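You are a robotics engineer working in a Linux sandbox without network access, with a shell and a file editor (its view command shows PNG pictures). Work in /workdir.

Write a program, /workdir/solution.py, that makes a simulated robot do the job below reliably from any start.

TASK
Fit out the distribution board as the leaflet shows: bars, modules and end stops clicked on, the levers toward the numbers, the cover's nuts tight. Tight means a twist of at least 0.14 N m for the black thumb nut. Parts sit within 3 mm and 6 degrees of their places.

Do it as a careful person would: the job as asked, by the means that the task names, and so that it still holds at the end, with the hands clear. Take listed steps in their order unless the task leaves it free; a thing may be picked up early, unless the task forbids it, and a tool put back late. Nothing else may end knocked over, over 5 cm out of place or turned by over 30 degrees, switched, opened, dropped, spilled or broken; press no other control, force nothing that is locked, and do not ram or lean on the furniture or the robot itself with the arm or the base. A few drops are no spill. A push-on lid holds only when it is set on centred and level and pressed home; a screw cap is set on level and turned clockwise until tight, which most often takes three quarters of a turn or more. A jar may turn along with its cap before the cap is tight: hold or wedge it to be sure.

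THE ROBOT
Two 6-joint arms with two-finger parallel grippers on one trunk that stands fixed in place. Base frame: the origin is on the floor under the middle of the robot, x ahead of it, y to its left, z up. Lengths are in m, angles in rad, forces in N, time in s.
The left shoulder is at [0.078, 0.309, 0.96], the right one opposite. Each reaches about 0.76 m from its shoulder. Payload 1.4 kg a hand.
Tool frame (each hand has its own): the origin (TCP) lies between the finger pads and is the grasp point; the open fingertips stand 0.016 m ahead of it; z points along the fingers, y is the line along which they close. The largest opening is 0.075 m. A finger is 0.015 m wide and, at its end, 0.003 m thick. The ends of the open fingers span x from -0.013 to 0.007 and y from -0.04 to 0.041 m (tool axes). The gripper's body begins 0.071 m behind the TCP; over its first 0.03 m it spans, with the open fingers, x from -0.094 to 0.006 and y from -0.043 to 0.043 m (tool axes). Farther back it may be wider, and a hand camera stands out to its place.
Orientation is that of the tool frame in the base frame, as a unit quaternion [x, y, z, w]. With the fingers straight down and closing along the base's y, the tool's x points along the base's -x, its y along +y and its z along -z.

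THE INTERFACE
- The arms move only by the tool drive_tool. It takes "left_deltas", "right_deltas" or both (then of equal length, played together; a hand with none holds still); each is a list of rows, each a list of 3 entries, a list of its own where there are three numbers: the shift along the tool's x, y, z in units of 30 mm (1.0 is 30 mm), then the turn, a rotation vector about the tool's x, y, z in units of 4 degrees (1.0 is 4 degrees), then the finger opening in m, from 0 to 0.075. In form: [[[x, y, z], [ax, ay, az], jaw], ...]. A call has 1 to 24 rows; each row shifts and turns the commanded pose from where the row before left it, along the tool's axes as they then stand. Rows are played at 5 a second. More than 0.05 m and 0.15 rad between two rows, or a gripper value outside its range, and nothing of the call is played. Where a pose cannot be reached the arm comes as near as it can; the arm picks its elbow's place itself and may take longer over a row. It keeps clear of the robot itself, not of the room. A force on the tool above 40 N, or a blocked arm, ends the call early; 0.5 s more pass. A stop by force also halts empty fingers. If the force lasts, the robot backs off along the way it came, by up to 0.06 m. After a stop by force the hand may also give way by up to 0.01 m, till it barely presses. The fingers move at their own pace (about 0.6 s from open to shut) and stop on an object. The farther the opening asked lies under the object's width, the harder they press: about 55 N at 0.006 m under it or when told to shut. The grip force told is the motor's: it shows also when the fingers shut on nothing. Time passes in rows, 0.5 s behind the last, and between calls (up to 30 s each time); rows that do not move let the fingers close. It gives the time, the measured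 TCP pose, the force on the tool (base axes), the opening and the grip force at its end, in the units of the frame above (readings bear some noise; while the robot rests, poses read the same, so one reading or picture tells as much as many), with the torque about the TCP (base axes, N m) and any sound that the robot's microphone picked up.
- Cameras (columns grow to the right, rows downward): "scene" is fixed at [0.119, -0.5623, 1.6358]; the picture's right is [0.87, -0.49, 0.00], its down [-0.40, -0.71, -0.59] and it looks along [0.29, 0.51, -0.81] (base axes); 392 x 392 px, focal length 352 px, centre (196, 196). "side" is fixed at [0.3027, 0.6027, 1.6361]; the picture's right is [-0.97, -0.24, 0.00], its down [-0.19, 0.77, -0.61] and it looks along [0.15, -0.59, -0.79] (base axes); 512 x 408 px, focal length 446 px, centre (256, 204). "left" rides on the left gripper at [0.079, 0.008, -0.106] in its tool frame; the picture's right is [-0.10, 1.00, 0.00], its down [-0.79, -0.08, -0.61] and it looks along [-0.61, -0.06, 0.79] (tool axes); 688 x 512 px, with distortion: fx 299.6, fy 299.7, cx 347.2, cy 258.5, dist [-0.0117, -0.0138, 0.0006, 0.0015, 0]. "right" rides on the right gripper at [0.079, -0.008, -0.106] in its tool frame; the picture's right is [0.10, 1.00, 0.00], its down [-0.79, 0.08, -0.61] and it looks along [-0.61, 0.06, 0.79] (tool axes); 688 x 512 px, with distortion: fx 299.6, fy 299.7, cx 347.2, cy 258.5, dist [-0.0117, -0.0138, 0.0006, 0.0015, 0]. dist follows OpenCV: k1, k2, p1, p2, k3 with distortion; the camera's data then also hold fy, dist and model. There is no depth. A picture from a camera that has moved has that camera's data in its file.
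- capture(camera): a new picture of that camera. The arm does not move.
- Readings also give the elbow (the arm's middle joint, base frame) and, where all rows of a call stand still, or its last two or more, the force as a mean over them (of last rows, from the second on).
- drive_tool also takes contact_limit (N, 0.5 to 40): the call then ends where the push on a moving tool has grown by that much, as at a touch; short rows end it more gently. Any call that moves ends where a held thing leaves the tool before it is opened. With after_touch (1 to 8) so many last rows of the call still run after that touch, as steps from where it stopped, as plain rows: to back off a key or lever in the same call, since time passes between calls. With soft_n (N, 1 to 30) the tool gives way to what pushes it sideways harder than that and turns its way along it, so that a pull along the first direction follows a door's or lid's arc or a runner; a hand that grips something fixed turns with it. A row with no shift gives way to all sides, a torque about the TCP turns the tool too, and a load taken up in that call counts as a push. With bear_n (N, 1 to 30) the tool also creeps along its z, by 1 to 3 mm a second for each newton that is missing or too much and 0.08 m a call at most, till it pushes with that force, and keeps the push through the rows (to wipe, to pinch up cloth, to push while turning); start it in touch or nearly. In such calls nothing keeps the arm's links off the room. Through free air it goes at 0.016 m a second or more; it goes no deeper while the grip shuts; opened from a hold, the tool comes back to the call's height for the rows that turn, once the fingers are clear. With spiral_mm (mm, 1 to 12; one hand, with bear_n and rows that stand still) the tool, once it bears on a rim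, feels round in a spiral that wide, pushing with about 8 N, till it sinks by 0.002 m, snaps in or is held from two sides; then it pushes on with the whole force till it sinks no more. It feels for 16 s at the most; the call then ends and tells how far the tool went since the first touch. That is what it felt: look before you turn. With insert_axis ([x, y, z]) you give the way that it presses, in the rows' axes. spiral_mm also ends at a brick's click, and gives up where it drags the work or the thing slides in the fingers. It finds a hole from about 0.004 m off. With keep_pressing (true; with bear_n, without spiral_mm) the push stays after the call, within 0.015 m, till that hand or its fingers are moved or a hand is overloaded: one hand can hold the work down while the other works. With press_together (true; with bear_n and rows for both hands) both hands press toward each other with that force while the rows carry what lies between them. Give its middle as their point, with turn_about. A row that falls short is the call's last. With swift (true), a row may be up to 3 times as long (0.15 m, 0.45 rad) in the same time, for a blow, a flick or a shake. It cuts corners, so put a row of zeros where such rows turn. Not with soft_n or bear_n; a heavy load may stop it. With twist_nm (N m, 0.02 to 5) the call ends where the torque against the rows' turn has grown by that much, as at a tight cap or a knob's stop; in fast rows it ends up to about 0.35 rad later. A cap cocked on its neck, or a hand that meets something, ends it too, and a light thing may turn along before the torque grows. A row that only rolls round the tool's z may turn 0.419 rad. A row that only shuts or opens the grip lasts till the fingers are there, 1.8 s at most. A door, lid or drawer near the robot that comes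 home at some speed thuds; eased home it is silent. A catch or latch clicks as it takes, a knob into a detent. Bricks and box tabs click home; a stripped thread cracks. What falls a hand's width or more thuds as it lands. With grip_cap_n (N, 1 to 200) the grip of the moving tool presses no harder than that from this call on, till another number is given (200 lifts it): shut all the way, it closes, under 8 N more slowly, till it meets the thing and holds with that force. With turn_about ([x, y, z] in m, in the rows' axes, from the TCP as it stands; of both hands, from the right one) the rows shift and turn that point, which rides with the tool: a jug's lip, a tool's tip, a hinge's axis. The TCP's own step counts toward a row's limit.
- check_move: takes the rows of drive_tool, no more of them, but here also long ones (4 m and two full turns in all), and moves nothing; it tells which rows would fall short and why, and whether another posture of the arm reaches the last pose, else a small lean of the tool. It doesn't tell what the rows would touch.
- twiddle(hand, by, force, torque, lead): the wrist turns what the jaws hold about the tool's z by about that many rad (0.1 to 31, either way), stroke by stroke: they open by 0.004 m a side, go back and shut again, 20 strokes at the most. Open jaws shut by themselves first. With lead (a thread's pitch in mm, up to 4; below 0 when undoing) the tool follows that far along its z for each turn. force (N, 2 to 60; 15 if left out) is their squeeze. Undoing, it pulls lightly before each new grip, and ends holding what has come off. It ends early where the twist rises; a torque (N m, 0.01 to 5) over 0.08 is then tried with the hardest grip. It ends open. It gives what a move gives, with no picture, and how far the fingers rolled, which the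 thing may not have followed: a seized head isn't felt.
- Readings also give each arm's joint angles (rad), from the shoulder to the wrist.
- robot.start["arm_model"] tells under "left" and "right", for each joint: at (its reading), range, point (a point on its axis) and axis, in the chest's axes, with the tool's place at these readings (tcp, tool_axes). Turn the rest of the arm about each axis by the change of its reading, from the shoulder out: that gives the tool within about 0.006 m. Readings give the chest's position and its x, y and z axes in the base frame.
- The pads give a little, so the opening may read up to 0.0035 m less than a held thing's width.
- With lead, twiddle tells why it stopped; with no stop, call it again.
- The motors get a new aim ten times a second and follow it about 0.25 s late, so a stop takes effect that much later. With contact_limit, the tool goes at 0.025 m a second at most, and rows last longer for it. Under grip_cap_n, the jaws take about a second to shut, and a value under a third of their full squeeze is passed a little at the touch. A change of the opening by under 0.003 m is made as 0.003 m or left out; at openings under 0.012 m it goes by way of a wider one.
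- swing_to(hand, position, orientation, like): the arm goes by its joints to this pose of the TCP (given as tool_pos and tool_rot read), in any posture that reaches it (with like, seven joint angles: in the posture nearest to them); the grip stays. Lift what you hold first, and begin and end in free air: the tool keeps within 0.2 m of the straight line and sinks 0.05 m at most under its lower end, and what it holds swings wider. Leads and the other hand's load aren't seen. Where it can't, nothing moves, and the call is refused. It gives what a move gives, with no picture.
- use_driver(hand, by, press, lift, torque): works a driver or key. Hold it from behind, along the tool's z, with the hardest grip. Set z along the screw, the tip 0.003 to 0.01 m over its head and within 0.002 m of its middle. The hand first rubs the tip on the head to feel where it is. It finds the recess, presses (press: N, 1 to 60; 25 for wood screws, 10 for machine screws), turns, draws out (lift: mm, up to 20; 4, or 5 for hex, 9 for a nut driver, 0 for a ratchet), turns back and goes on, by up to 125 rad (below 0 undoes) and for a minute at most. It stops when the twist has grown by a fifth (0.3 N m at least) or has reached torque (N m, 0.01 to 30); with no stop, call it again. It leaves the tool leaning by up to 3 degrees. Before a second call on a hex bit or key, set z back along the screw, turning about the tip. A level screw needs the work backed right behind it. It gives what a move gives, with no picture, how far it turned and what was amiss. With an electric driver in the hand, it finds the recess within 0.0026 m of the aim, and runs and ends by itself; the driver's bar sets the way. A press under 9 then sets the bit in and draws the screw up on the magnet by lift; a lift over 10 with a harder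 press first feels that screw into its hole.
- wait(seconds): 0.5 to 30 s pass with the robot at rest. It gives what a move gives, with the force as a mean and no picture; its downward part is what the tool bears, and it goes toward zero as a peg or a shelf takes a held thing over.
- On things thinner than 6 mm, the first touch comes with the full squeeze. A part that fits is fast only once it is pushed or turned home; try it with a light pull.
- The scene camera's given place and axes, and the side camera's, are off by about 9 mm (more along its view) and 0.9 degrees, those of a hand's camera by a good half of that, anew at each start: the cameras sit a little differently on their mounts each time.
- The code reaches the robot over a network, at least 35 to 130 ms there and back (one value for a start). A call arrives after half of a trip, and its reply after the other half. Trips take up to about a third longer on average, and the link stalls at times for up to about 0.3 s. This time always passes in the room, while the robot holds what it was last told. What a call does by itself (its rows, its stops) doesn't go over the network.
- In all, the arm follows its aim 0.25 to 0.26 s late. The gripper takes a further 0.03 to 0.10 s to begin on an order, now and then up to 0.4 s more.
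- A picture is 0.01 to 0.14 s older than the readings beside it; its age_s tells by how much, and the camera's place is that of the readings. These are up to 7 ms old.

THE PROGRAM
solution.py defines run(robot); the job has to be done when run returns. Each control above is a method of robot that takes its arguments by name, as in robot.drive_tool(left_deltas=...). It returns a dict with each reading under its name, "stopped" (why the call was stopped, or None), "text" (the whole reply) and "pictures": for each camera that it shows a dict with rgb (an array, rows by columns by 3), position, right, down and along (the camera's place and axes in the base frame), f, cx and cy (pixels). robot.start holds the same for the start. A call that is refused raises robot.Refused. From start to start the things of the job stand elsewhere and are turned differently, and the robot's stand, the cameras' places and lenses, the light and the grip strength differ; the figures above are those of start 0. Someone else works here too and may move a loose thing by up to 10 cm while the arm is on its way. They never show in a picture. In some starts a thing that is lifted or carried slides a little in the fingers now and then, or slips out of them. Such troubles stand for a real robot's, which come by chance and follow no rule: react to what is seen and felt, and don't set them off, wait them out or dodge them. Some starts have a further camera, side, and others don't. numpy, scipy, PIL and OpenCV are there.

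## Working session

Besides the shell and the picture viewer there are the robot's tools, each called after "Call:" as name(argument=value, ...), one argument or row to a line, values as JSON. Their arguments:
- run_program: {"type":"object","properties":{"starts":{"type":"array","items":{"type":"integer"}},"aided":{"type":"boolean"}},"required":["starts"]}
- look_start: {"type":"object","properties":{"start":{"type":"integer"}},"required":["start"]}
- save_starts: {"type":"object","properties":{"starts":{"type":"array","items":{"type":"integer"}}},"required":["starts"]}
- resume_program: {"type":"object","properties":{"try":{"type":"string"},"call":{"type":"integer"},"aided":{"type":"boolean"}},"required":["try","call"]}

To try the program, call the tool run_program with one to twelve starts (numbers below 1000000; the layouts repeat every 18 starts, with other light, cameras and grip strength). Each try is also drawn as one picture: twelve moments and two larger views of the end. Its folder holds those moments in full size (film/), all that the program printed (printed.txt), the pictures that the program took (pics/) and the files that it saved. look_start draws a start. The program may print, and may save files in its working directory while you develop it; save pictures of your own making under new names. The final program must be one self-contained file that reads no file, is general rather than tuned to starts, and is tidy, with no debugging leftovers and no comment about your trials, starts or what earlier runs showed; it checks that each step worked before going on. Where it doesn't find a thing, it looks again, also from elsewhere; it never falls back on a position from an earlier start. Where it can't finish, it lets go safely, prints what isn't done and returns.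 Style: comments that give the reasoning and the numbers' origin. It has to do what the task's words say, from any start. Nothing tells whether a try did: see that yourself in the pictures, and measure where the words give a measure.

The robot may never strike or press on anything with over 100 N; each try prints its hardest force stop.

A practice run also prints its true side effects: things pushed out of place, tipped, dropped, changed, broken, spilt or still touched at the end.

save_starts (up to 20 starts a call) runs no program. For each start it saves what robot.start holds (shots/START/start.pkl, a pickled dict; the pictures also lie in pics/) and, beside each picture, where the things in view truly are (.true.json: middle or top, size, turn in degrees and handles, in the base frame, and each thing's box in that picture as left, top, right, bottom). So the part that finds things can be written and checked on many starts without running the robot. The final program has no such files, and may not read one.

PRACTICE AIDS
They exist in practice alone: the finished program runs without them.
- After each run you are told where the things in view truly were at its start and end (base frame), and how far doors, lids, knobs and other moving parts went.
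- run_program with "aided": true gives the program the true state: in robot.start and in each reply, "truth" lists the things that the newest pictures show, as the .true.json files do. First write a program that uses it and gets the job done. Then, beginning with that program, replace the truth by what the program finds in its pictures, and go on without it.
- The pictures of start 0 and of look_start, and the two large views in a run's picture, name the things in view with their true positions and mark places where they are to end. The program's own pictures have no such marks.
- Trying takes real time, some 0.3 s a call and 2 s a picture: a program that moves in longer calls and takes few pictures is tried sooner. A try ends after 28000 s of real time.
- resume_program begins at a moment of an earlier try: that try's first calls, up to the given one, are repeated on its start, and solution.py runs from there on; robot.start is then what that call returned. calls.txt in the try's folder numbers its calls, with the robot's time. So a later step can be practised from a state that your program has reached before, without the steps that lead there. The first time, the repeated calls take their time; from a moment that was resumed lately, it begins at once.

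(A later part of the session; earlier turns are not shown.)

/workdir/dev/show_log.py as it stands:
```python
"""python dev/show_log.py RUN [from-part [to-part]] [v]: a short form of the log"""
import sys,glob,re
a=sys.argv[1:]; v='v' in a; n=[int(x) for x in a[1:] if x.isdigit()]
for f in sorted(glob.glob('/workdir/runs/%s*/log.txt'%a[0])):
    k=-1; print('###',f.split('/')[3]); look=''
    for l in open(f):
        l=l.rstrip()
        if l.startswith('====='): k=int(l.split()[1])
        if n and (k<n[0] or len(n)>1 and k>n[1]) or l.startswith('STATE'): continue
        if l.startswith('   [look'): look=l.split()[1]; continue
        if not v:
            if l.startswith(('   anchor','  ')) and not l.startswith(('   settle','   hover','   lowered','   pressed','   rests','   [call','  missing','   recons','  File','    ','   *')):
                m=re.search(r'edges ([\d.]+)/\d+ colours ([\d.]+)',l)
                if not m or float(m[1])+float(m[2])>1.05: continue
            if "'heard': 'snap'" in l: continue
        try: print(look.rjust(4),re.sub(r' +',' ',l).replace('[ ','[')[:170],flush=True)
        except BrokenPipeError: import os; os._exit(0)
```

```bash
cd /workdir; cat src/j_routes.py src/k_grasps.py; python dev/show_log.py 040_start2 0 0 | head -30;  python dev/show_log.py 040_start5 0 0 | head -40
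```

```text
# ---------------------------------------------------------------------------
# Getting from one pose to another without touching anything
# ---------------------------------------------------------------------------
def height_of(bodies):
    """How far the lowest corner of some bodies is above the table."""
    return min((body.shape.corners @ body.T[2, :3]).min() + body.T[2, 3] for body in bodies) - TABLE_Z


def gap(bodies, obstacles, enough=0.03):
    return min(height_of(bodies), clearance(bodies, obstacles, enough))


def raised(arm, T, rise):
    """The pose so much higher. Where the arm is too short or too cramped for that, the hand leans as it rises."""
    pads, height = apply(T, PAD), height_of(arm.bodies(T)) + rise
    axis = unit(cross(pads - shoulder(arm.side), Z))
    for lean in (0, 3, -3, 6, -6, 10, -10, 15, -15, 22, -22):
        leant = twisted(T, np.concatenate([rise * Z, axis * lean * DEG]), pads)
        leant = shifted(leant, max(0.0, height - height_of(arm.bodies(leant))) * Z)
        if arm.calibration.motors(arm.side, leant)[1] > 0.06:
            return leant
    raise Trouble("the %s arm cannot rise there" % arm.name)


def above(arm, T, obstacles, clear=0.014):
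    """The nearest pose over T in which hand and load are clear of everything."""
    rises = np.arange(0.02, 0.13, 0.01)
    return raised(arm, T, next((rise for rise in rises if gap(arm.bodies(shifted(T, rise * Z), arm.jaw), obstacles) > clear), 0.13))


def swing(arm, a, b):
    """Joint angles on the way from a to b, a row apart, beginning and ending gently."""
    stack = forward(arm.side, a + np.outer(np.linspace(0, 1, 9), b - a))
    steps = np.array([twist_between(p, q) for p, q in zip(stack, stack[1:])])
    rows = 8 * max(np.linalg.norm(steps[:, :3], axis=1).max() / ROW_SHIFT, np.linalg.norm(steps[:, 3:], axis=1).max() / ROW_TURN)
    pace = np.concatenate([[0.5], np.ones(max(0, math.ceil(rows - 0.9))), [0.5]])
    return list(a + np.outer(np.cumsum(pace) / pace.sum(), b - a))


def route(arm, goal, obstacles, margin=0.012):
    """Joint angles for a way to the pose: up, across and down. It crosses higher than the tallest part (76 mm), so
    that a thing which somebody has moved is not hit either."""
    start, jaw = arm.tool(), max(arm.width, arm.jaw)
    least = min(gap(arm.bodies(T, jaw), obstacles, margin) for T in (start, goal)) - 2 * MM

    def free(path, least):
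        between = [q for a, b in zip(path, path[1:]) for q in ((a + b) / 2, b)]
        return all(gap(arm.bodies(arm.calibration.tool(arm.side, q), jaw), obstacles, margin) >= least for q in between)

    path = swing(arm, arm.q, arm.motors(goal))
    if len(path) <= 2 and free([arm.q] + path, least):
        return path
    rng = np.random.default_rng(0)
    for detour, height in itertools.product((0, 0.15, 0.15, 0.3, 0.3, 0.3, 0.45, 0.45), (0.09, 0.12, 0.16, 0.21)):
        with contextlib.suppress(Trouble):
            over = [raised(arm, T, height - low) if (low := height_of(arm.bodies(T))) < height else T for T in (start, goal)]
            up, down = arm.line(over[0], 0.02), arm.line(goal, 0.02, over[1])
            a, b = up[-1], arm.motors(over[1])
            via = np.clip((a + b) / 2 + detour * rng.normal(size=6) * (1, 1, 1, 1, 0.5, 0), LOWEST + 0.3, HIGHEST - 0.3)
            across = swing(arm, a, via) + swing(arm, via, b) if detour else swing(arm, a, b)
            if free([a] + across[:-1], margin) and free(up, least) and free(across[-1:] + down, least):
                return up * (over[0] is not start) + across + down * (over[1] is not goal)
    raise Trouble("no free way for the %s arm" % arm.name)


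# ---------------------------------------------------------------------------
# Ways to hold each kind of thing
# ---------------------------------------------------------------------------
def grips_of(kind):
    """Pairs of faces to grip: the axis across them, their distance, and where the pads may go, with a cost (mm)."""
    half = kind.shape.high[1] / MM
    if kind.shape.high[2] > 0.065:  # a module: by its nose, by a shoulder, or by its flanks
        offsets = (-3, 0, 3) if half < 10 else (-9, 0, 9)
        return [(X, 45, [((0, y, 58), abs(y) * 0.01) for y in offsets]),
                (Z, 46, [((x, y, 23), 0.3) for x in (-36, 36) for y in offsets[::2]]),
                (Y, 2 * half, [((x, 0, z), 0.2) for x, z in ((0, 55), (-28, 33), (28, 33))])]
    if kind.shape is STOP:
        return [(X, 48, [((0, y, z), y * y * 0.01) for y in (-5, -3, 0, 3, 5) for z in (22, 30)]),
                (Z, 35, [((0, y, 22.5), 0.2 + y * y * 0.01) for y in (-5, -3, 3, 5)]), (Y, 10, [((0, 0, 28), 0.1)])]
    if kind.shape is ENTRY:
        return [(X, 14, [((0, y, 14), abs(y) * 0.02) for y in (-7, 0, 7)]), (Y, 32, [((0, 0, 14), 0.3)]), (Z, 22, [((0, 0, 11), 0.3)])]
    if kind.shape is NUT:
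        return [(rz(a * DEG) @ X, 22, [((0, 0, 10), 0.0), ((0, 0, 11.5), 0.1)]) for a in range(0, 180, 15)]
    if kind.shape is BUSBAR:
        return [(X, 6, [((0, y, 18), abs(y) * 0.01) for y in (-40, 0, 40)]),
                (Y, 17.6, [((x, y, z), 0.4 + abs(y) * 0.01) for x in (-5, 5) for y in (-40, 0, 40) for z in (19.5, 21.5)]),
                (Z, 20.4, [((x, y, 10.2), 0.4) for x in (-5, 5) for y in (-40, -35, 0, 35, 40)]),
                (Z, 12.4, [((x, y, 6.2), 0.5) for x in (-5, 5) for y in (-58, -22, -18, 18, 22, 58)])]
    if kind.shape is COVER:
        return [(X, 6.2, [((x, y, z), abs(y) * 0.02 + (z - 53) * 0.05) for x in (-56.3, 56.3) for y in (-15, 0, 15) for z in (53, 56)])]
    return [(X, 12, [((0, y, z), abs(y) * 0.01 + (z - 11) * 0.03) for y in (-24, -12, 0, 12, 24) for z in (11, 14)]),
            (Z, 22, [((x, y, 11), 0.1) for x in (-3, 3) for y in (-30, 0, 30)])]


class Grasps:
    """All grasps of a kind, as poses of the tool in the thing's frame: the hand swivels about the jaws' axis."""

    known = {}

    def __init__(self, kind):
        found, thing = [], [Body(kind.shape, np.eye(4))]
        for axis, width, places in grips_of(kind):
            first = -Z if abs(axis[2]) < 0.5 else -Y
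            for angle in np.arange(-170, 181, 10) * DEG:
                along = rot(axis * angle) @ first
                for place, cost in places if along[2] < 0.5 else ():
                    for y in (axis, -axis):
                        T = pose(np.array(place) * MM, frame(y, along)) @ pose(-PAD)
                        if clearance(hand_at(1, T, (width + 5) * MM), thing, 3 * MM) > 1.5 * MM:
                            found.append((T, width * MM, cost))
        self.T, self.width, self.cost = map(np.array, zip(*found))

    @classmethod
    def of(cls, kind):
        key = tuple(kind.shape.high[:2]) + (kind.shape.high[2] > 0.065,)
        if key not in cls.known:
            cls.known[key] = cls(kind)
        return cls.known[key]
### 040_start2
     ===== 0 blue bar
     PLAN busbar piL37/18 seL50/18 piL0/20 ofL47/20 taR44/6 fiR10/6 5.7 t=28 call 29 cpu 53
  35  settle 3 [-0.548 1.137 1.478] miss 1.6 room 1.04 [-7.5 5.8 3.2]
  41 PLAN busbar seL46/18 piL0/20 ofL47/20 taR44/6 fiR10/6 3.0 t=72 call 41 cpu 56
  47 PLAN blue bar piL0/22 ofL47/22 taR49/12 fiR40/12 2.4 t=84 call 47 cpu 61
  51  settle 3 [-4.547 -0.584 -0.598] miss 4.6 room 0.43 [-1.3 -0.6 -5.8]
  51 blue bar: the fingers do not get round the blue bar
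  51 PLAN blue bar piL10/22 ofL50/22 taR49/12 fiR40/12 2.5 t=98 call 55 cpu 65
  65 PLAN blue bar ofL50/22 taR49/12 fiR40/12 2.4 t=111 call 65 cpu 69
  71  * slid [7.9 -0.1 2.6][0. 17.5 -0.6] 0.44 0.78
  77 PLAN blue bar ofR65/12 taL20/22 ofL45/22 taR49/12 fiR40/12 3.8 t=132 call 77 cpu 73
  81  locate blue bar edges 0.13/133 colours 0.45 shown 0.93 [3.49 2.726 1.116] [-1.557 0.423 -0.495]
  81 blue bar: the left hand does not see the blue bar
  81 PLAN blue bar ofR65/12 taL20/22 ofL45/22 taR49/12 fiR40/12 3.8 t=141 call 81 cpu 78
  86  locate blue bar edges 0.14/122 colours 0.45 shown 0.94 [2.792 3.201 1.114] [0.245 1.806 -0.747]
  86 blue bar: the left hand does not see the blue bar
  86 PLAN blue bar ofR51/12 taL56/22 ofL42/22 taR70/12 fiR40/12 4.1 t=153 call 86 cpu 82
  91  locate blue bar edges 0.16/124 colours 0.38 shown 0.94 [1.875 1.536 -1.97 ] [-0.665 0.837 0.832]
  91 blue bar: the left hand does not see the blue bar
  91 PLAN blue bar ofR51/12 taL56/22 ofL42/22 taR70/12 fiR40/12 4.0 t=165 call 91 cpu 86
  96  locate blue bar edges 0.13/122 colours 0.38 shown 0.93 [3.658 3.742 -1.503] [0.733 1.98 1.019]
  96 blue bar: the left hand does not see the blue bar
  96 PLAN blue bar ofR51/12 taL42/12 seL30/12 piL30/12 fiL30/12 3.9 t=177 call 96 cpu 90
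 103 blue bar: no free way for the right arm
 103 PLAN blue bar seL30/12 piL30/12 fiL30/12 2.2 t=199 call 108 cpu 95
 103 blue bar: no free way for the right arm
 103 PLAN blue bar seL30/12 piL30/12 fiL30/12 2.1 t=199 call 108 cpu 99
 103 blue bar: no free way for the right arm
 103 PLAN blue bar seL30/12 piL30/12 fiL30/12 2.0 t=199 call 108 cpu 103
### 040_start5
     ===== 0 blue bar
     PLAN blue bar piL0/22 ofL47/22 taR49/12 fiR40/12 2.3 t=28 call 29 cpu 43
  37 PLAN blue bar ofL47/22 taR49/12 fiR40/12 2.2 t=65 call 37 cpu 46
  49 PLAN blue bar fiR42/12 0.9 t=85 call 49 cpu 49
  51  settle 3 [0.81 1.782 6.132] miss 2.7 room 0.57 [9.4 4. 1.1]
  51  * slid [10.8 -0.3 9.6][-0.1 20.6 -0.1] 0.44 0.69
  56 PLAN blue bar ofR64/12 taL47/12 seL50/12 piL30/12 fiL30/12 3.6 t=97 call 57 cpu 52
  61  locate blue bar edges 0.37/59 colours 0.25 shown 0.96 [5.415 -1.257 0.395] [0.133 3.452 1.446]
  61 blue bar: the left hand does not see the blue bar
  61 PLAN blue bar ofR66/12 taL20/22 ofL45/22 taR49/12 fiR40/12 3.8 t=107 call 61 cpu 56
  66  locate blue bar edges 0.18/144 colours 0.38 shown 0.99 [1.031 4.164 -1.534] [-0.454 0.589 1.563]
  66 blue bar: the left hand does not see the blue bar
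  66 PLAN blue bar ofR52/12 taL47/22 ofL50/22 taR49/12 fiR40/12 4.0 t=121 call 66 cpu 60
  71  locate blue bar edges 0.11/113 colours 0.46 shown 0.94 [3.982 2.466 2.758] [0.271 0.561 0.874]
  71 blue bar: the left hand does not see the blue bar
  71 PLAN blue bar ofR66/12 taL20/22 ofL45/22 taR49/12 fiR40/12 3.8 t=133 call 71 cpu 64
  76  locate blue bar edges 0.12/118 colours 0.47 shown 0.96 [2.092 0.313 1.373] [1.452 0.111 1.285]
  76 blue bar: the left hand does not see the blue bar
  76 PLAN blue bar ofR63/12 taL47/12 seL50/12 piL30/12 fiL30/12 4.1 t=145 call 76 cpu 67
  81  locate blue bar edges 0.37/57 colours 0.31 shown 0.99 [4.824 -1.852 -1.211] [4.364 3.351 0.661]
  81 blue bar: the left hand does not see the blue bar
  81 PLAN blue bar ofR66/12 taL20/22 ofL45/22 taR49/12 fiR40/12 3.9 t=160 call 81 cpu 71
  86  locate blue bar edges 0.14/119 colours 0.48 shown 0.95 [2.828 -1.048 -0.944] [0.062 1.197 -1.831]
  86 blue bar: the left hand does not see the blue bar
  86 PLAN blue bar ofR65/12 taL19/22 ofL45/22 taR49/12 fiR40/12 3.9 t=174 call 86 cpu 75
  91  locate blue bar edges 0.13/109 colours 0.50 shown 0.95 [0.824 -0.425 4.357] [-0.563 0.62 -0.777]
  91 blue bar: the left hand does not see the blue bar
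  91 PLAN blue bar ofR64/12 taL47/12 seL50/12 piL30/12 fiL30/12 3.8 t=185 call 91 cpu 79
  96  locate blue bar edges 0.25/124 colours 0.17 shown 0.97 [7.885 4.34 -3.824] [-1.691 -3.004 -4.544]
  96 blue bar: the left hand does not see the blue bar
  96 PLAN blue bar ofR66/12 taL19/22 ofL45/22 taR49/12 fiR40/12 3.9 t=199 call 96 cpu 83
 101  locate blue bar edges 0.17/129 colours 0.49 shown 0.96 [2.339 -0.199 1.256] [0.472 -0.827 -0.424]
 101 blue bar: the left hand does not see the blue bar
 101 GAVE UP blue bar
 101 leaving: there is no way to bring the blue bar to its seat
 101 leaving: there is no way to bring the blue bar to its seat
 101 leaving: there is no way to bring the blue bar to its seat
 101 END t=238 calls 105
 101 wall 468 cpu 93
```

```bash
cd /workdir; cat src/l_plan.py
```

```text
# ---------------------------------------------------------------------------
# Planning a thing's way to its seat. A thing may lie on its side, or where
# only one arm reaches, so it may have to be set down or handed over on the way.
# ---------------------------------------------------------------------------
JAW_ROOM = 12 * MM  # how much wider than the thing the jaws are when they come and go
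TIGHT_ROOM = 5 * MM  # the same in the board and wherever else there is little space
LEANING_ROOM = 20 * MM  # and for jaws that lean, which leave less of a gap as seen from above
SET_DOWN_COST, HAND_OVER_COST = 1.0, 1.2
MOST_DROP = 5 * MM
MEETING = np.array([0.38, 0.0, TABLE_Z + 0.2])  # where the hands meet: high enough to clear the board with either

# One move of a plan: what to do with which arm, the thing's pose then, the tool's pose in the thing's frame,
# the thing's width between the jaws, how much wider these are when open, and how they lean until they shut.
Step = namedtuple("Step", "verb arm T grasp width room lean")


def hand_spheres(tools, widths):
    """A few balls (centres, radii) round each of a stack of hands, for a quick test of two hands against each other."""
    finger = np.array([(0, 3, 10, 5), (-7, 4, -3, 11), (-12, 6, -20, 17), (-20, 10, -40, 24)])
    body = [(x, y, -75, 36) for x in (-20, -70) for y in (-20, 20)] + [(-44, 0, -130, 45), (-44, 0, -185, 50), (85, 0, -120, 38)]
    balls = np.vstack([finger, finger * (1, -1, 1, 1), body]) * MM
    centres = balls[:, :3] + widths[:, None, None] / 2 * np.outer([1] * 4 + [-1] * 4 + [0] * len(body), Y)
    return np.einsum("nij,nkj->nki", tools[:, :3, :3], centres) + tools[:, None, :3, 3], balls[:, 3]


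def lacking_height(hand):
    """How much higher a hand has to be for its fingertips and its body to stay above the table."""
    return max(0.0, 0.8 * MM - height_of(hand), 4 * MM - height_of(hand[2:]))


def leaning(angle):
    """A turn of the tool about its pads, toward one of the fingers."""
    return pose(PAD, rx(angle)) @ pose(-PAD)


class Planner:
    """Shortest chains over holds (an arm with a grasp). Reach is tested for all at once, room only where it matters."""

    def __init__(self, scene, thing, doubt=0.0, without=(), away_from=None):
        self.scene, self.thing, self.arms, self.away_from = scene, thing, scene.arms, away_from
        self.obstacles = [other for other in scene.others(thing) if other not in without]
        self.holder = next((arm for arm in self.arms if arm.held is thing), None)
        grasps = Grasps.of(thing.kind)
        self.G, self.width, cost = grasps.T, grasps.width, grasps.cost
        if self.holder:
            self.G, self.width = np.vstack([self.G, [inv(self.holder.grip)]]), np.append(self.width, self.holder.holding)
            cost = np.append(cost, 0.0)
        self.count = len(self.G)
        # After a failure some noise in the costs makes the next plan differ from the last.
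        self.cost = np.tile(cost, 2) + doubt * np.random.default_rng().random(2 * self.count)
        if self.holder:
            self.cost[[self.count - 1, -1]] = np.inf

    def arm(self, hold):
        return self.arms[hold // self.count]

    def hand(self, hold, T, room=0.0, back=0.0):
        g = hold % self.count
        return hand_at(self.arm(hold).side, T @ self.G[g] @ pose(-back * Z), min(self.width[g] + room, WIDE_OPEN))

    def reach(self, T, care, way_out, chosen=None, lean=0.0):
        """The cost of each hold with the thing at each of a stack of poses. The hand has to get away by `way_out`
        too: straight up, or if that is negative back along its fingers. A tilted hand and a nearly straight elbow
        make for less exact work, which counts by `care`."""
        chosen = np.arange(self.count) if chosen is None else chosen
        tools = T[None] @ (self.G[chosen, None] @ leaning(lean))
        away = tools.copy()
        away[..., :3, 3] += way_out * (Z if way_out > 0 else tools[..., :3, 2])
        costs = np.full((2, self.count, len(T)), np.inf, np.float32)
        for cost, arm in zip(costs, self.arms):
            room = np.minimum(*(arm.calibration.rough_motors(arm.side, poses_)[1] for poses_ in (tools, away)))
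            tilt = np.arccos(np.clip(-tools[..., 2, 2], -1, 1))
            cost[chosen] = np.where(room > 0.1, care * tilt ** 2 + (4 + 14 * care) * np.maximum(0, 0.45 - room) ** 2, np.inf)
            if way_out < 0:  # each wrist stays on its own side, and above the things on the table
                wrist = tools[..., :3, 3] + tools[..., :3, :3] @ WRIST
                cost[chosen] += np.where((arm.side * (wrist[..., 1] - MEETING[1]) > 0.06) & (wrist[..., 2] > MEETING[2]), 0, np.inf)
        return costs.reshape(2 * self.count, len(T))

    def crowding(self, hold, hand, least):
        """A cost for the hand's nearness to other things; infinite under the least gap."""
        if lacking_height(hand) or gap(links_at(self.arm(hold).side, hand[2].T), self.obstacles, 6 * MM) < 5 * MM:
            return np.inf
        free = clearance(hand, self.obstacles, 10 * MM)
        return np.inf if free < least else 0.5 * (1 - free / (10 * MM)) ** 2

    def access(self, hold, T, lean=0.0):
        """A cost for getting the open jaws round the thing, and how much room they can have."""
        g, side = hold % self.count, self.arm(hold).side
        tool = T @ self.G[g] @ leaning(lean)
        ways = [(JAW_ROOM, 2 if self.thing.flat else 0.8, abs(lean)), (TIGHT_ROOM, 0.8, 0.5 + abs(lean))]
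        if lean and self.thing.flat:
            ways.insert(0, (LEANING_ROOM, 2, 0.0))
        # The arm is soft, so a fingertip that meets the base's floor some millimetres early just rests there.
        for rise, (room, least, extra) in itertools.product((0,) if self.thing.flat else (1, 3), ways):
            hand = hand_at(side, shifted(tool, rise * MM * Z), self.width[g] + room)
            if not lean or clearance(hand, [Body(self.thing.shape, T)], 2 * MM) > least * MM / 2:
                cost = self.crowding(hold, hand, least * MM)
                if cost < np.inf:
                    return cost + extra + 0.4 * rise + 3 * self.hidden(hold, shifted(tool, 0.025 * Z), T) ** 2, room
        return np.inf, 0.0

    def hidden(self, hold, tool, T):
        """The share of the thing that others hide from the hand's camera."""
        camera, points = (tool @ self.arm(hold).mount)[:3, 3], self.thing.shape.points
        rays = apply(T, points[::max(1, len(points) // 20)]) - camera
        reach = np.linalg.norm(rays, axis=1)
        near = [other for other in self.obstacles if norm(other.middle() - camera) < other.shape.radius + reach.max()]
        return np.mean(cast(near, camera, rays / reach[:, None], TABLE)[0] < reach - 5 * MM)

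    def starts(self):
        """The cost of taking the thing from where it lies with each hold, and the manner: the lean and the jaws' room.

        The cover lies beyond the reach of an upright hand, but its thin rib lines up with leaning jaws as they shut.
        A thing that is propped up does not need jaws that slant just as it does, either.
        """
        if self.holder:
            return np.where(np.arange(2 * self.count) == (self.arms.index(self.holder) + 1) * self.count - 1, 0.0, np.inf), None
        thing = self.thing
        most = 35 if thing.shape is COVER else 0 if thing.flat else 10
        leans = np.arange(-most, most + 1, 5) * DEG
        cost = self.cost[:, None] + np.hstack([self.reach(thing.T[None], 0.3, 0.04, lean=lean) + abs(lean) for lean in leans])
        room = np.zeros(cost.shape)
        for hold, k in zip(*np.nonzero(np.isfinite(cost))):
            extra, room[hold, k] = self.access(hold, thing.T, leans[k])
            cost[hold, k] += extra
        return cost.min(1), [(leans[k], room[hold, k]) for hold, k in enumerate(cost.argmin(1))]

    def finishes(self, seat):
        """The cost of fitting the thing with each hold, and which of its like poses that is for.

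        The bars' holders are so far off that a bar may have to lean a little until it is pressed on.
        """
        leans = (0, 4, -4, 8, -8) if self.thing.kind.name.endswith(" bar") else (0,)
        targets = np.array([seat @ turn @ pose(R=ry(lean * DEG)) for turn in self.thing.kind.same for lean in leans])
        cost = self.reach(targets, 1.2, 0.04) + np.tile(np.square(leans) / 25, len(self.thing.kind.same))
        if self.thing.shape is NUT:  # there has to be room to turn it
            cost += np.max([self.reach(targets @ pose(R=rz(angle * DEG)), 1.2, 0.01) for angle in (-30, 30)], 0)
        cost[cost > cost.min(1, keepdims=True) + 1] = np.inf
        for hold, k in zip(*np.nonzero(np.isfinite(cost))):
            # The jaws' pads give by a millimetre, so a finger that laps onto a neighbour's face would catch on it.
            least = (0.3 if hold % self.count == self.count - 1 and self.holder else 1.5) * MM
            cost[hold, k] += self.crowding(hold, self.hand(hold, targets[k], -2 * MM), least) / 2
            if np.isfinite(cost[hold, k]):
                cost[hold, k] += self.crowding(hold, self.hand(hold, targets[k], TIGHT_ROOM), least - 1 * MM) / 2
        return cost.min(1), targets[cost.argmin(1)]

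    def free_places(self):
        """Spots on the bare table that suit the left arm, the right arm or both, each with its distance to the nearest thing."""
        scene = self.scene
        low, high = scene.table_low + 0.04, np.minimum(scene.table_high - 0.04, (0.2, 0.5))
        spots = np.mgrid[low[0]:high[0]:0.015, low[1]:high[1]:0.015].reshape(2, -1).T
        spots = apply(scene.base.T, np.column_stack([spots, np.zeros(len(spots))]))
        outlines = [footprint(body) for body in self.obstacles]
        free = np.array([min(-cv2.pointPolygonTest(outline, (x, y), True) for outline in outlines) for x, y, _ in spots])
        left, right = (np.linalg.norm((spots - shoulder(side))[:, :2], axis=1) for side in (1, -1))
        usable, places = (free > 0.025) & (np.minimum(left, right) < 0.56), []
        if self.away_from:
            usable &= np.linalg.norm(spots - self.away_from.middle(), axis=1) > 0.22
        for distance in (np.maximum(left, right), left, right) * 8:
            if usable.any():
                k = np.where(usable, np.minimum(free, 0.07) - 0.4 * np.maximum(0, distance - 0.42), -1).argmax()
                places.append((spots[k], free[k]))
                usable &= np.linalg.norm(spots - spots[k], axis=1) > 0.04
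        return places

    def set_downs(self):
        """Poses on the table, the cost of each hold at each, and how far the thing would drop because the fingertips
        meet the table first. Such a hold cannot take it up again."""
        kind, places, targets = self.thing.kind, self.free_places(), [None]
        costs, drops = [np.full((2 * self.count, 1), np.inf, np.float32)], [np.zeros((2 * self.count, 1), np.float32)]
        yaws = turns(2, np.arange(0, 360, 30) * DEG)
        for rest in kind.rests[kind.shape is BUSBAR:]:  # the busbar cannot stand on its pins
            drop = np.float32([lacking_height(self.hand(g, shifted(rest, TABLE_Z * Z), JAW_ROOM)) for g in range(self.count)])
            above, drop = np.nonzero(drop < MOST_DROP)[0], np.tile(drop, 2)[:, None]
            for spot, free in places if len(above) else ():
                stack = poses(spot, yaws) @ rest
                stack = stack[[clearance([Body(kind.shape, T)], self.obstacles, 0.012) >= 0.012 for T in stack]]
                targets += list(stack)
                costs.append(self.reach(stack, 0.3, 0.04, above) + np.float32(3 * max(0, 0.07 - free)) + drop / MOST_DROP)
                drops.append(drop.repeat(len(stack), 1))
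        return targets, np.hstack(costs), np.hstack(drops)

    def hand_overs(self):
        """For each pair of a left and a right grasp, the cost of holding the thing with both, and its pose then."""
        targets = poses(MEETING, Rotation.random(400, random_state=0).as_matrix()) @ pose(-self.thing.shape.middle)
        left, right = np.split(np.hstack([self.reach(part, 0.1, -0.04) for part in np.split(targets, 8)]), 2)
        centres, radii = hand_spheres(self.G, self.width + JAW_ROOM / 2)
        costs, best = np.full((self.count, self.count), np.inf, np.float32), np.zeros((self.count, self.count), int)
        for g in range(self.count):
            free = (cdist(centres[g], centres.reshape(-1, 3)).reshape(len(radii), self.count, -1) - radii).min(2)
            free = (free - radii[:, None]).min(0)
            both = left[g] + right[free > 0]
            costs[g, free > 0] = both.min(1) + 0.3 * np.maximum(0, 1 - free[free > 0] / 0.015)
            best[g, free > 0] = both.argmin(1)
        return costs, best, targets

    def hands_fit(self, a, b):
        """Whether each of two hands can come and go along its fingers while the other holds the thing."""
        here = np.eye(4)
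        return all(clearance(self.hand(moving, here, JAW_ROOM, back), self.hand(still, here), 5 * MM) > 4 * MM
                   and clearance(self.hand(moving, here, JAW_ROOM, back), [Body(self.thing.shape, here)], 3 * MM) > 2 * MM
                   for moving, still in ((a, b), (b, a)) for back in (0, 0.015, 0.035))

    def step(self, verb, hold, T, lean=0.0, room=JAW_ROOM):
        return Step(verb, self.arm(hold), T, self.G[hold % self.count], self.width[hold % self.count], room, lean)

    def plan(self, seat, park=False):
        """The cheapest steps to the seat and their cost. To park the thing, they begin by setting it down."""
        (start, manners), n = self.starts(), self.count
        finish, seats = self.finishes(seat)
        if not (np.isfinite(start).any() and np.isfinite(finish).any()):
            return [], np.inf
        first = [] if self.holder else ["pick"]
        hold = (start + finish).argmin()
        if start[hold] + finish[hold] < start.min() + finish.min() + SET_DOWN_COST and not park:
            return [self.step(verb, hold, self.thing.T, *manners[hold]) for verb in first] + [self.step("fit", hold, seats[hold])], (start + finish)[hold]
        places, on_table, drops = self.set_downs()
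        pairs, best, meetings = self.hand_overs()
        checked = set()
        for _ in range(600):
            # Costs after 0, 1, 2 and 3 changes of hold, with the way each was reached.
            levels, ways = [start], []
            for level in range(3):
                have = np.nonzero(np.isfinite(levels[-1]))[0]
                if not len(have) or (level == 2 and np.isfinite(levels[2] + finish).any()):
                    break
                put = levels[-1][have, None] + on_table[have]
                taken = np.where(drops > 0, np.float32(np.inf), on_table) + put.min(0) + np.float32(SET_DOWN_COST)
                given = np.vstack([pairs + levels[-1][n:], pairs.T + levels[-1][:n]]) + np.float32(HAND_OVER_COST)
                if park and level == 0:
                    given[:] = np.inf
                place, giver = taken.argmin(1), given.argmin(1) + n * (np.arange(2 * n) < n)
                by_table = taken.min(1) <= given.min(1)
                ways.append((np.where(by_table, have[put.argmin(0)][place], giver), np.where(by_table, place, -1)))
                levels.append(np.minimum(taken.min(1), given.min(1)) + self.cost)
            totals = np.array(levels) + finish
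            totals[:int(park)] = np.inf
            level, hold = np.unravel_index(totals.argmin(), totals.shape)
            total, steps, sound = totals[level, hold], [self.step("fit", hold, seats[hold])], True
            if not np.isfinite(total):
                break
            for before, place in ways[:level][::-1]:
                before, place = before[hold], place[hold]
                if place >= 0:
                    steps = [self.step("set down", before, places[place]), self.step("pick", hold, places[place])] + steps
                    for key in {(before, place), (hold, place)} - checked:
                        checked.add(key)
                        T = shifted(places[place], 1.01 * drops[key] * Z)
                        extra = self.crowding(key[0], self.hand(key[0], T, JAW_ROOM), 5 * MM)
                        on_table[key] += extra
                        sound &= extra < 0.05
                else:
                    pair = min(before, hold), max(before, hold) - n
                    steps = [self.step("offer", before, meetings[best[pair]]), self.step("take", hold, meetings[best[pair]])] + steps
                    if not self.hands_fit(before, hold):
                        pairs[pair], sound = np.inf, False
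                hold = before
            if sound:
                return [self.step(verb, hold, self.thing.T, *manners[hold]) for verb in first] + steps, total
        return [], np.inf

    def slides(self):
        """Level shifts along which the thing meets nothing and stays on the table."""
        thing, scene, shifts = self.thing, self.scene, []
        lifted = Body(thing.shape, shifted(thing.T, (not thing.flat) * 2 * MM * Z))
        least = min(5 * MM, clearance([lifted], self.obstacles) - 0.5 * MM)
        for angle in np.arange(0, 360, 15) * DEG + heading(scene.base.T):
            for length in (0.01, *np.arange(0.02, 0.22, 0.02)):
                moved = Body(thing.shape, shifted(lifted.T, length * rz(angle) @ X))
                inside = [(apply(inv(scene.base.T), body.middle())[:2] - scene.table_low).min() for body in (thing, moved)]
                if clearance([moved], self.obstacles) < least or inside[1] < min(inside[0], 0.04):
                    break
                shifts.append(length * rz(angle) @ X)
        return shifts

    def finger_presses(self, arm, out):
        """Poses of the shut hand with a fingertip on the thing's top, the best first. Rolled on its side, the hand
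        can tilt farthest and so reach farthest."""
        thing, found = self.thing, []
        top = thing.middle() + Z * (1 - cast([thing], thing.middle() + Z, -Z[None], TABLE)[0][0])
        ring = [7 * MM * rz(a) @ X - 1 * MM * Z for a in np.arange(6)]
        points = [top] + [top - d * out for d in (0.008, 0.016, 0.024) if thing.shape.depth(apply(inv(thing.T), top - d * out + ring)).max() < 0]
        tips = np.vstack([apply(finger.T, finger.shape.corners) for finger in fingers_at(FINGERS, np.eye(4), 0)])
        tips = tips[tips[:, 2] > 0.016]
        for swerve, tilt, roll in itertools.product(range(-30, 31, 15), range(0, 71, 5), range(-90, 91, 45)):
            R = rz(math.atan2(out[1], out[0]) + swerve * DEG) @ ry(-tilt * DEG) @ rz(math.pi + roll * DEG) @ DOWN
            lowest = tips[tips @ R[2] < (tips @ R[2]).min() + 0.1 * MM].mean(0)
            for point in points:
                T = pose(point - R @ lowest, R)
                room = arm.calibration.rough_motors(arm.side, T)[1]
                if room > 0.1:
                    found.append((0.3 * (tilt * DEG) ** 2 + 4 * max(0, 0.45 - room) ** 2 + 10 * norm(point - top), T))
        return [T for _, T in sorted(found, key=lambda entry: entry[0])]

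    def drag(self):
        """A step that draws the thing, with a fingertip pressed on its top, to where a hand can take it, or failing
        that a good way nearer; or None."""
        thing = self.thing
        arm = min(self.arms, key=lambda arm: norm(thing.middle() - shoulder(arm.side)))
        out = (thing.middle() - shoulder(arm.side)) * (1, 1, 0)
        shifts = self.slides() if apply(thing.T, thing.shape.corners)[:, 2].max() < TABLE_Z + 0.04 else []  # else it would tip
        above = [g for g in range(self.count) if not lacking_height(self.hand(g, thing.T, JAW_ROOM))]
        if not (shifts and above):
            return None

        def free(T):
            hand = hand_at(arm.side, T, 0) + links_at(arm.side, T)
            return (arm.calibration.rough_motors(arm.side, T)[1] > 0.1 and gap(hand[2:], self.obstacles, 7 * MM) > 6 * MM
                    and clearance(hand[:2], self.obstacles, 4 * MM) > 3 * MM)

        presses = list(itertools.islice(filter(free, self.finger_presses(arm, unit(out))), 40))
        ends = np.array([shifted(thing.T, shift) for shift in shifts])
        picks = self.cost[:, None] + self.reach(ends, 0.3, 0.04, np.array(above))
        options = []
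        for shift, end, cost in zip(shifts, ends, picks.T):
            holds = [hold for hold in np.argsort(cost)[:10 if thing.flat else 60] if np.isfinite(cost[hold])]
            worth = min((cost[hold] + self.access(hold, end)[0] for hold in holds), default=np.inf)
            if worth < np.inf or norm(out + shift) < norm(out) - 0.03 and norm(out) > 0.56:
                options.append((min(worth, 10 * norm(out + shift)) + 3 * norm(shift), shift, end))
        for _, shift, end in sorted(options, key=lambda entry: entry[0]):
            for T in presses:
                if all(free(shifted(T, share * shift)) for share in np.arange(1, 0, -0.02 / norm(shift))):
                    return Step("drag", arm, end, inv(thing.T) @ T, 0.0, 0.0, 0.0)
        return None


def blocker_of(scene, thing):
    """The loose thing that most keeps the hands from another, which they can neither take nor drag; or None."""
    side = 1 if thing.middle()[1] > 0 else -1
    way = thing.middle() + 0.07 * unit((shoulder(side) - thing.middle()) * (1, 1, 0))
    near = [other for other in scene.things if other is not thing and not other.fitted and other.shape is not COVER
            and norm(other.middle() - way) < 0.17]
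    near.sort(key=lambda other: norm(other.middle() - way))
    for without in [[other] for other in near] + [near[:count] for count in range(2, len(near) + 1)]:
        planner = Planner(scene, thing, without=without)
        if np.isfinite(planner.starts()[0]).any() or planner.drag():
            return min(without, key=lambda other: norm(other.middle() - shoulder(side)))
    return None
```

```bash
cd /workdir; cat src/g_arm.py; cat dev/looks.py
```

```text
# ---------------------------------------------------------------------------
# Moving an arm
# ---------------------------------------------------------------------------
ROW_SHIFT, ROW_TURN, ROWS_PER_CALL = 0.045, 0.135, 24  # a tenth under the limits of a row
WIDE_OPEN = 0.075
STIFFNESS = np.array([80.0, 80, 80, 10, 10, 10])  # N m/rad; fits the force readings against command minus angle


class Trouble(Exception):
    """A step did not go as planned; the caller looks again and retries."""


def camera_pose(picture):
    U, _, V = np.linalg.svd(np.column_stack([picture["right"], picture["down"], picture["along"]]))
    return pose(picture["position"], U @ V)


class Lag:
    """How far the joints stop short of their commands, learnt at each move by a Kalman filter.

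    The lag is a bias from the weight (6), friction against the way each joint turns (6), and a wander of the
    commanded point by about a millimetre that fades within some rows (3).
    """

    WANDER = 1.3 * MM
    USUAL = np.array([0, -5, 0, 0, 0, 0, 2.5, 15.5, 9, 9, 7, 5, 0, 0, 0]) * 1e-3
    SPREAD = np.concatenate([np.array([1.5, 5, 5, 4, 2, 2]) * 1e-3, 0.3 * USUAL[6:12], [WANDER] * 3])

    def __init__(self, side):
        self.side = side
        self.x = self.USUAL.copy()
        self.P = np.diag(self.SPREAD ** 2)

    def effects(self, q, way):
        J = jacobian(self.side, q)
        return np.hstack([np.eye(6), np.diag(way), np.linalg.solve(J.T @ J + 1e-4 * np.eye(6), J.T)[:, :3]])

    def command(self, q, step):
        """The command that ends a step at q. A joint that hardly turns is left in the middle of its friction."""
        return q + self.effects(q, np.clip(step / 2e-3, -1, 1)) @ self.x

    def fade(self, rows, travel):
        keep = 0.9 ** (rows + 1)
        self.x[12:] *= keep
        self.P[12:] *= keep
        self.P[:, 12:] *= keep
        self.P[12:, 12:] += np.eye(3) * (1 - keep ** 2) * self.WANDER ** 2
        self.P[:6, :6] += np.diag(np.array([1, 25, 25, 16, 4, 1]) * 1e-6 * (0.01 + min(travel, 1.0)))

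    def learn(self, q, command, step, last_step):
        """Only joints that turned, or that stick beyond their friction, tell anything; a brisk stop tells less."""
        off = command - self.command(q, np.zeros(6))
        use = (step * np.sign(off) > 2.5e-3) | (np.abs(off) > self.x[6:12])
        H = self.effects(q, np.sign(off))[use]
        S = H @ self.P @ H.T + np.diag(2e-3 ** 2 + (0.15 * last_step[use]) ** 2)
        miss = (command - q)[use] - H @ self.x
        if miss @ np.linalg.solve(S, miss) < 60:  # else something was in the way
            gain = self.P @ H.T @ np.linalg.inv(S)
            self.x = np.clip(self.x + gain @ miss, self.USUAL - 3 * self.SPREAD, self.USUAL + 3 * self.SPREAD)
            self.P -= gain @ H @ self.P


class Arm:
    def __init__(self, robot, name, calibration):
        self.robot, self.name, self.calibration = robot, name, calibration
        self.side = 1 if name == "left" else -1
        self.held, self.grip = None, None  # the thing in the hand, and its pose in the tool frame
        self.first_grip, self.grip_doubt = None, 0.0  # that pose as first known, and within how many mm or degrees
        self.most_shown = 0.0  # the largest share of the thing that the hand's camera has seen
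        self.holding, self.closed = 0.0, 0.0  # its width, and the reading when the jaws had shut on it
        self.read(robot.start)
        self.mount = inv(forward(self.side, self.q)) @ camera_pose(robot.start["pictures"][name])
        self.aim = forward(self.side, self.q)  # the commanded pose, which the rows start from
        self.jaw = WIDE_OPEN
        self.command = self.q.copy()
        self.adrift = False  # the commanded pose is only guessed
        self.lag = Lag(self.side)
        self.other = None
        self.heard = ""  # the sounds during its moves

    def read(self, reply):
        """The joint angles are told to about 1 mrad and the TCP to 0.1 mm: use both."""
        T = pose(reply[self.name + "_tool_pos"], Rotation.from_quat(reply[self.name + "_tool_rot"]).as_matrix())
        q = np.delete(reply[self.name + "_joint angles"], 2)
        weight = np.array([10.0, 10, 10, 1, 1, 1])
        J = jacobian(self.side, q) * weight[:, None]
        miss = twist_between(forward(self.side, q), T) * weight
        self.q = q + np.linalg.solve(J.T @ J + 0.3 * np.eye(6), J.T @ miss)
        self.width = reply[self.name + "_gripper_width"]
        self.force = np.array(reply[self.name + "_contact_force"])
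        self.torque = np.array(reply[self.name + "_ft_torque"])
        self.carry()

    def tool(self):
        return self.calibration.tool(self.side, self.q)

    def carry(self):
        if self.held:
            self.held.T = self.tool() @ self.grip

    def has_lost(self):
        return self.held is not None and self.width < self.closed - 2.5 * MM

    def lose_track(self):
        """A stop, or a routine of the robot's own, has moved the commanded pose to about where the tool is."""
        self.command, self.aim, self.adrift = self.q, forward(self.side, self.q), True

    def regain_track(self):
        """Rows are relative, but a swing sets the commanded pose outright. If it is refused, a later one will do."""
        T = forward(self.side, self.command)
        with contextlib.suppress(self.robot.Refused):
            self.read(self.robot.swing_to(hand=self.name, position=T[:3, 3].tolist(), like=np.insert(self.q, 2, 0).tolist(),
                                          orientation=Rotation.from_matrix(T[:3, :3]).as_quat().tolist()))
            self.aim, self.adrift = T, False

    def bodies(self, T=None, jaw=None):
        """The hand, the forearm and what is held, with the tool at T."""
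        T = self.tool() if T is None else T
        held = [Body(self.held.shape, T @ self.grip)] if self.held else []
        return hand_at(self.side, T, self.width if jaw is None else jaw) + links_at(self.side, T) + held

    def set_jaw(self, opening, **options):
        self.jaw = min(opening, WIDE_OPEN)
        self.lag.fade(1, 0)
        return play({self: [self.command]}, **options)

    def rows(self, commands, jaw):
        rows = []
        for q in commands:
            T = forward(self.side, q)
            step = inv(self.aim) @ T
            rows.append([(step[:3, 3] / 0.03).tolist(), (rotvec(step[:3, :3]) / (4 * DEG)).tolist(), float(jaw)])
            self.aim, self.command = T, q
        return rows

    def lead(self, path):
        """Commands that make the joints themselves follow a path of angles."""
        return [self.lag.command(q, q - before) for before, q in zip([self.q] + path, path)]

    def follow(self, path, free=True, **options):
        """Go along a path. Only a move that ends in free air tells the lag."""
        before = self.q
        self.lag.fade(len(path) - 1, np.abs(path[-1] - before).max())
        reply = play({self: self.lead(path)}, **options)
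        if free and not self.adrift:
            self.lag.learn(self.q, self.command, self.q - before, path[-1] - ([before] + path)[-2])
        return reply

    def push(self, q, force, point):
        """How much farther than q to command each joint so that a point of the tool, held up, pushes with this force."""
        q = q + self.calibration.zeros(self.side)
        return jacobian(self.side, q).T @ np.concatenate([force, cross(forward(self.side, q)[:3, :3] @ point, force)]) / STIFFNESS

    def motors(self, T):
        q, room = self.calibration.motors(self.side, T)
        if room < 0.005:
            raise Trouble("the %s arm cannot reach there" % self.name)
        return q

    def line(self, T, step, start=None):
        """Joint angles along the straight line from where the tool is to the pose T, a step (m) apart."""
        start = self.tool() if start is None else start
        way = twist_between(start, T)
        count = max(1, math.ceil(max(norm(way[:3]), 0.2 * norm(way[3:])) / step))
        return [self.motors(blend(start, T, (k + 1) / count)) for k in range(count)]

    def nudge(self, T, point, height=0.3):
        """Joint angles a small step nearer to T. The place of one point of the tool counts most, and the sticky
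        second and fifth joints are spared where the others can do it with a slight tilt."""
        tool = self.tool()
        J = jacobian(self.side, self.q + self.calibration.zeros(self.side))
        J[:3] -= skew(tool[:3, :3] @ point) @ J[3:]
        want = np.concatenate([apply(T, point) - apply(tool, point), twist_between(tool, T)[3:]])
        weight = np.array([1, 1, height, 0.05, 0.05, 0.05]) ** 2
        step = np.linalg.solve(J.T * weight @ J + np.diag([0, 0.15, 0.02, 0, 0.045, 0]) ** 2, J.T * weight @ want)
        return self.q + step * (1, 1, 0.75, 0.8, 1, 1)  # the third and fourth overshoot when they break loose

    def settle(self, T, tolerance, point=PAD, tries=5, height=0.3):
        """Nudge until a point of the tool is within the tolerance of its goal; a miss in height counts only in part."""
        miss = np.inf
        for attempt in range(tries + 1):
            tool, before = self.tool(), miss
            miss = max(norm((apply(T, point) - apply(tool, point)) * (1, 1, height)), 0.04 * norm(twist_between(tool, T)[3:]))
            if DEBUG and (attempt == tries and miss > tolerance or DEBUG > 1): print('   settle', attempt, (apply(tool, point) - apply(T, point)) / MM, 'miss %.1f' % (miss / MM), 'room %.2f' % self.calibration.motors(self.side, T)[1], self.force)
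            if miss < tolerance or attempt == tries or min(miss, before) > 6 * MM and attempt:  # the last: it is blocked
                return miss
            self.follow(self.line(T, 5 * MM) if miss > 4 * MM else [self.nudge(T, point, height)])

    def within_limits(self, commands):
        """The commands with further ones between them where a step would be too long for a row."""
        result, last, T = [], self.command, self.aim
        for q in commands:
            q = np.clip(q, np.maximum(LOWEST, (-9, -9, FOREARM_BEND + 0.03, -9, -9, -9)) + 0.005, HIGHEST - 0.005)
            count = 1
            while True:
                between = last + np.outer(np.arange(1, count + 1) / count, q - last)
                stack = [T] + list(forward(self.side, between))
                steps = np.array([twist_between(a, b) for a, b in zip(stack, stack[1:])])
                if np.linalg.norm(steps[:, :3], axis=1).max() < ROW_SHIFT and np.linalg.norm(steps[:, 3:], axis=1).max() < ROW_TURN:
                    break
                count += 1
            result += list(between)
            last, T = q, stack[-1]
        return result

    def picture(self):
        return self.robot.capture(camera=self.name)["pictures"][self.name]


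def play(commands, **options):
    """Send lists of joint commands, one for each row, to one arm or both at once; gives the last reply.

    A stop is a trouble unless the options ask for one.
    """
    commands = {arm: arm.within_limits(qs) for arm, qs in commands.items()}
    length, first = max(len(qs) for qs in commands.values()), next(iter(commands))
    calls = -(-length // ROWS_PER_CALL)
    for k in range(calls):
        part = range(k * length // calls, (k + 1) * length // calls)
        rows = {arm.name + "_deltas": arm.rows([qs[min(i, len(qs) - 1)] for i in part], arm.jaw)
                for arm, qs in commands.items()}
        if DEBUG: q_before = {arm: arm.q for arm in commands}
        try:
            reply = first.robot.drive_tool(**rows, **options)
        except first.robot.Refused as reason:
            for arm in commands:
                arm.lose_track()
            raise Trouble("a move was refused: %s" % reason) from None
        first.read(reply)
        first.other.read(reply)
        if DEBUG: record_move(commands, part, q_before, reply)
        first.heard += reply.get("heard") or ""
        for arm in commands:
            if reply["stopped"] or any(key.startswith(arm.name) and "out of reach" in key for key in reply):
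                arm.lose_track()
            if arm.has_lost():
                raise Trouble("the %s has slipped from the %s hand" % (arm.held.kind.name, arm.name))
        if reply["stopped"] and not options:
            raise Trouble("the %s arm was stopped: %s" % (first.name, reply["stopped"]))
        if reply["stopped"]:
            break
    return reply
"""python dev/looks.py RUN n1 n2 ... : overlays of the believed state on the program's pictures -> tmp/a.png"""
exec(open('/workdir/dev/dv.py').read())
def looks(run):
    f=open(glob.glob('/workdir/runs/%s*/looks.pkl'%run)[0],'rb'); out={}
    while True:
        try: s=pickle.load(f)
        except EOFError: return out
        out[s['n']]=s
def restore(s):
    v=View(dict(rgb=cv2.imdecode(s['jpg'],1)[...,::-1].copy(),f=s['f'][0],fy=s['f'][1],cx=s['centre'][0]+.5,cy=s['centre'][1]+.5,dist=s['k']),s['T'])
    side=1 if s['arm']=='left' else -1
    v.hand=[Body(sh,T) for sh,T in zip(FINGER_MASKS*2+[PALMS[side],PALMS[-side]],s['hand'])]
    things=[]
    for n,T,fitted,flat in s['things']: t=Thing(KINDS[n],T); t.fitted,t.flat=fitted,flat; things.append(t)
    return v,Thing(BASE_KIND,s['base']),things
if __name__=='__main__':
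    L=looks(sys.argv[1]); ims=[]; plain='p' in sys.argv; zoom='z' in sys.argv
    for n in [int(a) for a in sys.argv[2:] if a.isdigit()]:
        v,base,things=restore(L[n])
        if plain: im=cv2.resize(v.rgb[::-1,::-1,::-1],None,fx=2 if zoom else 1,fy=2 if zoom else 1,interpolation=cv2.INTER_CUBIC)
        else: im=overlay(v,[base]+things,[],TABLE,s=2 if zoom else 1,full=True)
        if zoom: im=np.ascontiguousarray(im[256:768,344:1032])
        cv2.putText(im,str(n),(3,16),0,0.6,(0,255,255),2); ims.append(im)
    cv2.imwrite('/workdir/tmp/a.png',grid(ims,min(2,len(ims))))
```

```bash
cd /workdir; python dev/show_log.py 040_start5 0 0 v | sed -n 1,40p; python dev/looks.py 040_start5 49 51 56 61 z 2>&1 | tail -3; grep "\[look" runs/040_start5/log.txt | head -20 | tr '\n' ' '
```

```text
### 040_start5
     ===== 0 blue bar
     PLAN blue bar piL0/22 ofL47/22 taR49/12 fiR40/12 2.3 t=28 call 29 cpu 43
      anchor 0.00/0 [0. 0. 0.] [0. 0. 0.]
  31  locate blue bar edges 0.71/143 colours 0.90 shown 1.00 [-0.686 -0.526 -0.149] [0.028 0.022 -0.151]
  31  anchor 0.00/0 [0. 0. 0.] [0. 0. 0.]
  33  locate blue bar edges 0.72/142 colours 0.91 shown 1.00 [-0.304 -0.229 0.159] [0.081 -0.019 -0.114]
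  33  closed 21.3 on 22.0 miss [0.216 -0.292 -0.014]
  33  anchor 0.00/0 [0. 0. 0.] [0. 0. 0.]
  33  held blue bar edges 0.73/0 colours 0.91 shown 0.99 [-0.1 -0.3 -0.5][-0.1 -0.4 0.2] wide 0.73 [-0.1 -0.2 -0.4][-1.4 -0.1 0.2]
  37 PLAN blue bar ofL47/22 taR49/12 fiR40/12 2.2 t=65 call 37 cpu 46
  37  anchor 0.86/450 [-1.235 -1.613 0.768] [-0.182 0.065 0.029]
  37  held blue bar edges 0.78/0 colours 0.92 shown 0.99 [-0.1 -0.3 -0.5][-0.1 0.1 0.4] wide 0.79 [-0.2 -0.4 -0.4][-1.3 0.9 0.6]
  39  anchor 0.83/450 [-4.783 2.518 -1.58 ] [0.408 0.513 0.237]
  41  locate blue bar edges 0.44/200 colours 0.74 shown 0.99 [-1.526 -3.09 3.485] [0.365 -1.556 -0.712]
  41  anchor 0.79/450 [-0.074 -0.482 -0.314] [-0.024 -0.003 -0.008]
  43  locate blue bar edges 0.49/159 colours 0.79 shown 0.98 [0.893 1.319 -1.719] [-0.522 0.648 0.494]
  43  closed 12.1 on 12.0 miss [-0.06 0.503 -0.776]
  43  anchor 0.82/450 [0.079 0.03 -0.048] [0.012 -0.019 -0.003]
  43  held blue bar edges 0.51/0 colours 0.83 shown 0.99 [0.8 -0.1 1.4][-0.4 1.8 -0.3] wide 0.53 [1.3 0.1 0.9][-0.7 2.6 -0.3]
  49 PLAN blue bar fiR42/12 0.9 t=85 call 49 cpu 49
  49  anchor 0.78/450 [1.393 1.425 0.657] [0.533 -0.114 -0.005]
  49  held blue bar edges 0.47/0 colours 0.76 shown 1.00 [0.5 -0.3 1.8][-0.2 1.4 0.3] wide 0.50 [0.7 -0.2 1.6][-0.8 1.3 0.7]
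  51  settle 3 [0.81 1.782 6.132] miss 2.7 room 0.57 [9.4 4. 1.1]
  51  anchor 0.73/450 [-0.134 0.011 -0.009] [0.04 0.034 -0.042]
  51  held blue bar edges 0.44/0 colours 0.78 shown 0.99 [1.8 -0.3 0.4][-0.1 1. 0. ] wide 0.69 [10.8 -0.3 9.6][-0.1 20.6 -0.1]
  51  * slid [10.8 -0.3 9.6][-0.1 20.6 -0.1] 0.44 0.69
  56 PLAN blue bar ofR64/12 taL47/12 seL50/12 piL30/12 fiL30/12 3.6 t=97 call 57 cpu 52
  56  anchor 0.00/0 [0. 0. 0.] [0. 0. 0.]
  56  held blue bar edges 0.73/0 colours 0.92 shown 1.00 [-0.3 0.1 -0.1][0.2 -0.5 0. ] wide 0.73 [-0.6 0.1 -0.1][0.5 -1. -0.1]
  59  anchor 0.86/450 [-2.6 -1.735 -1.06 ] [-0.158 0.347 -0.227]
  61  locate blue bar edges 0.37/59 colours 0.25 shown 0.96 [5.415 -1.257 0.395] [0.133 3.452 1.446]
  61 blue bar: the left hand does not see the blue bar
  61 PLAN blue bar ofR66/12 taL20/22 ofL45/22 taR49/12 fiR40/12 3.8 t=107 call 61 cpu 56
  61  anchor 0.79/450 [0.122 -0.572 -0.228] [0.133 0.027 -0.349]
  61  held blue bar edges 0.74/0 colours 0.86 shown 1.00 [-0.3 -0.1 0.1][-0. -0.7 0. ] wide 0.76 [-1.6 0. 0.2][-0.3 -2.6 0. ]
  64  anchor 0.81/418 [-0.602 -1.978 -0.539] [-0.201 0.124 -0.108]
  66  locate blue bar edges 0.18/144 colours 0.38 shown 0.99 [1.031 4.164 -1.534] [-0.454 0.589 1.563]
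  66 blue bar: the left hand does not see the blue bar
  66 PLAN blue bar ofR52/12 taL47/22 ofL50/22 taR49/12 fiR40/12 4.0 t=121 call 66 cpu 60
   [look 31 left]    [look 33 left]    [look 37 left]    [look 39 left]    [look 41 right]    [look 43 right]    [look 49 right]    [look 51 right]    [look 56 right]    [look 59 right]    [look 61 left]    [look 64 right]    [look 66 left]    [look 69 right]    [look 71 left]    [look 74 right]    [look 76 left]    [look 79 right]    [look 81 left]    [look 84 right] 
```

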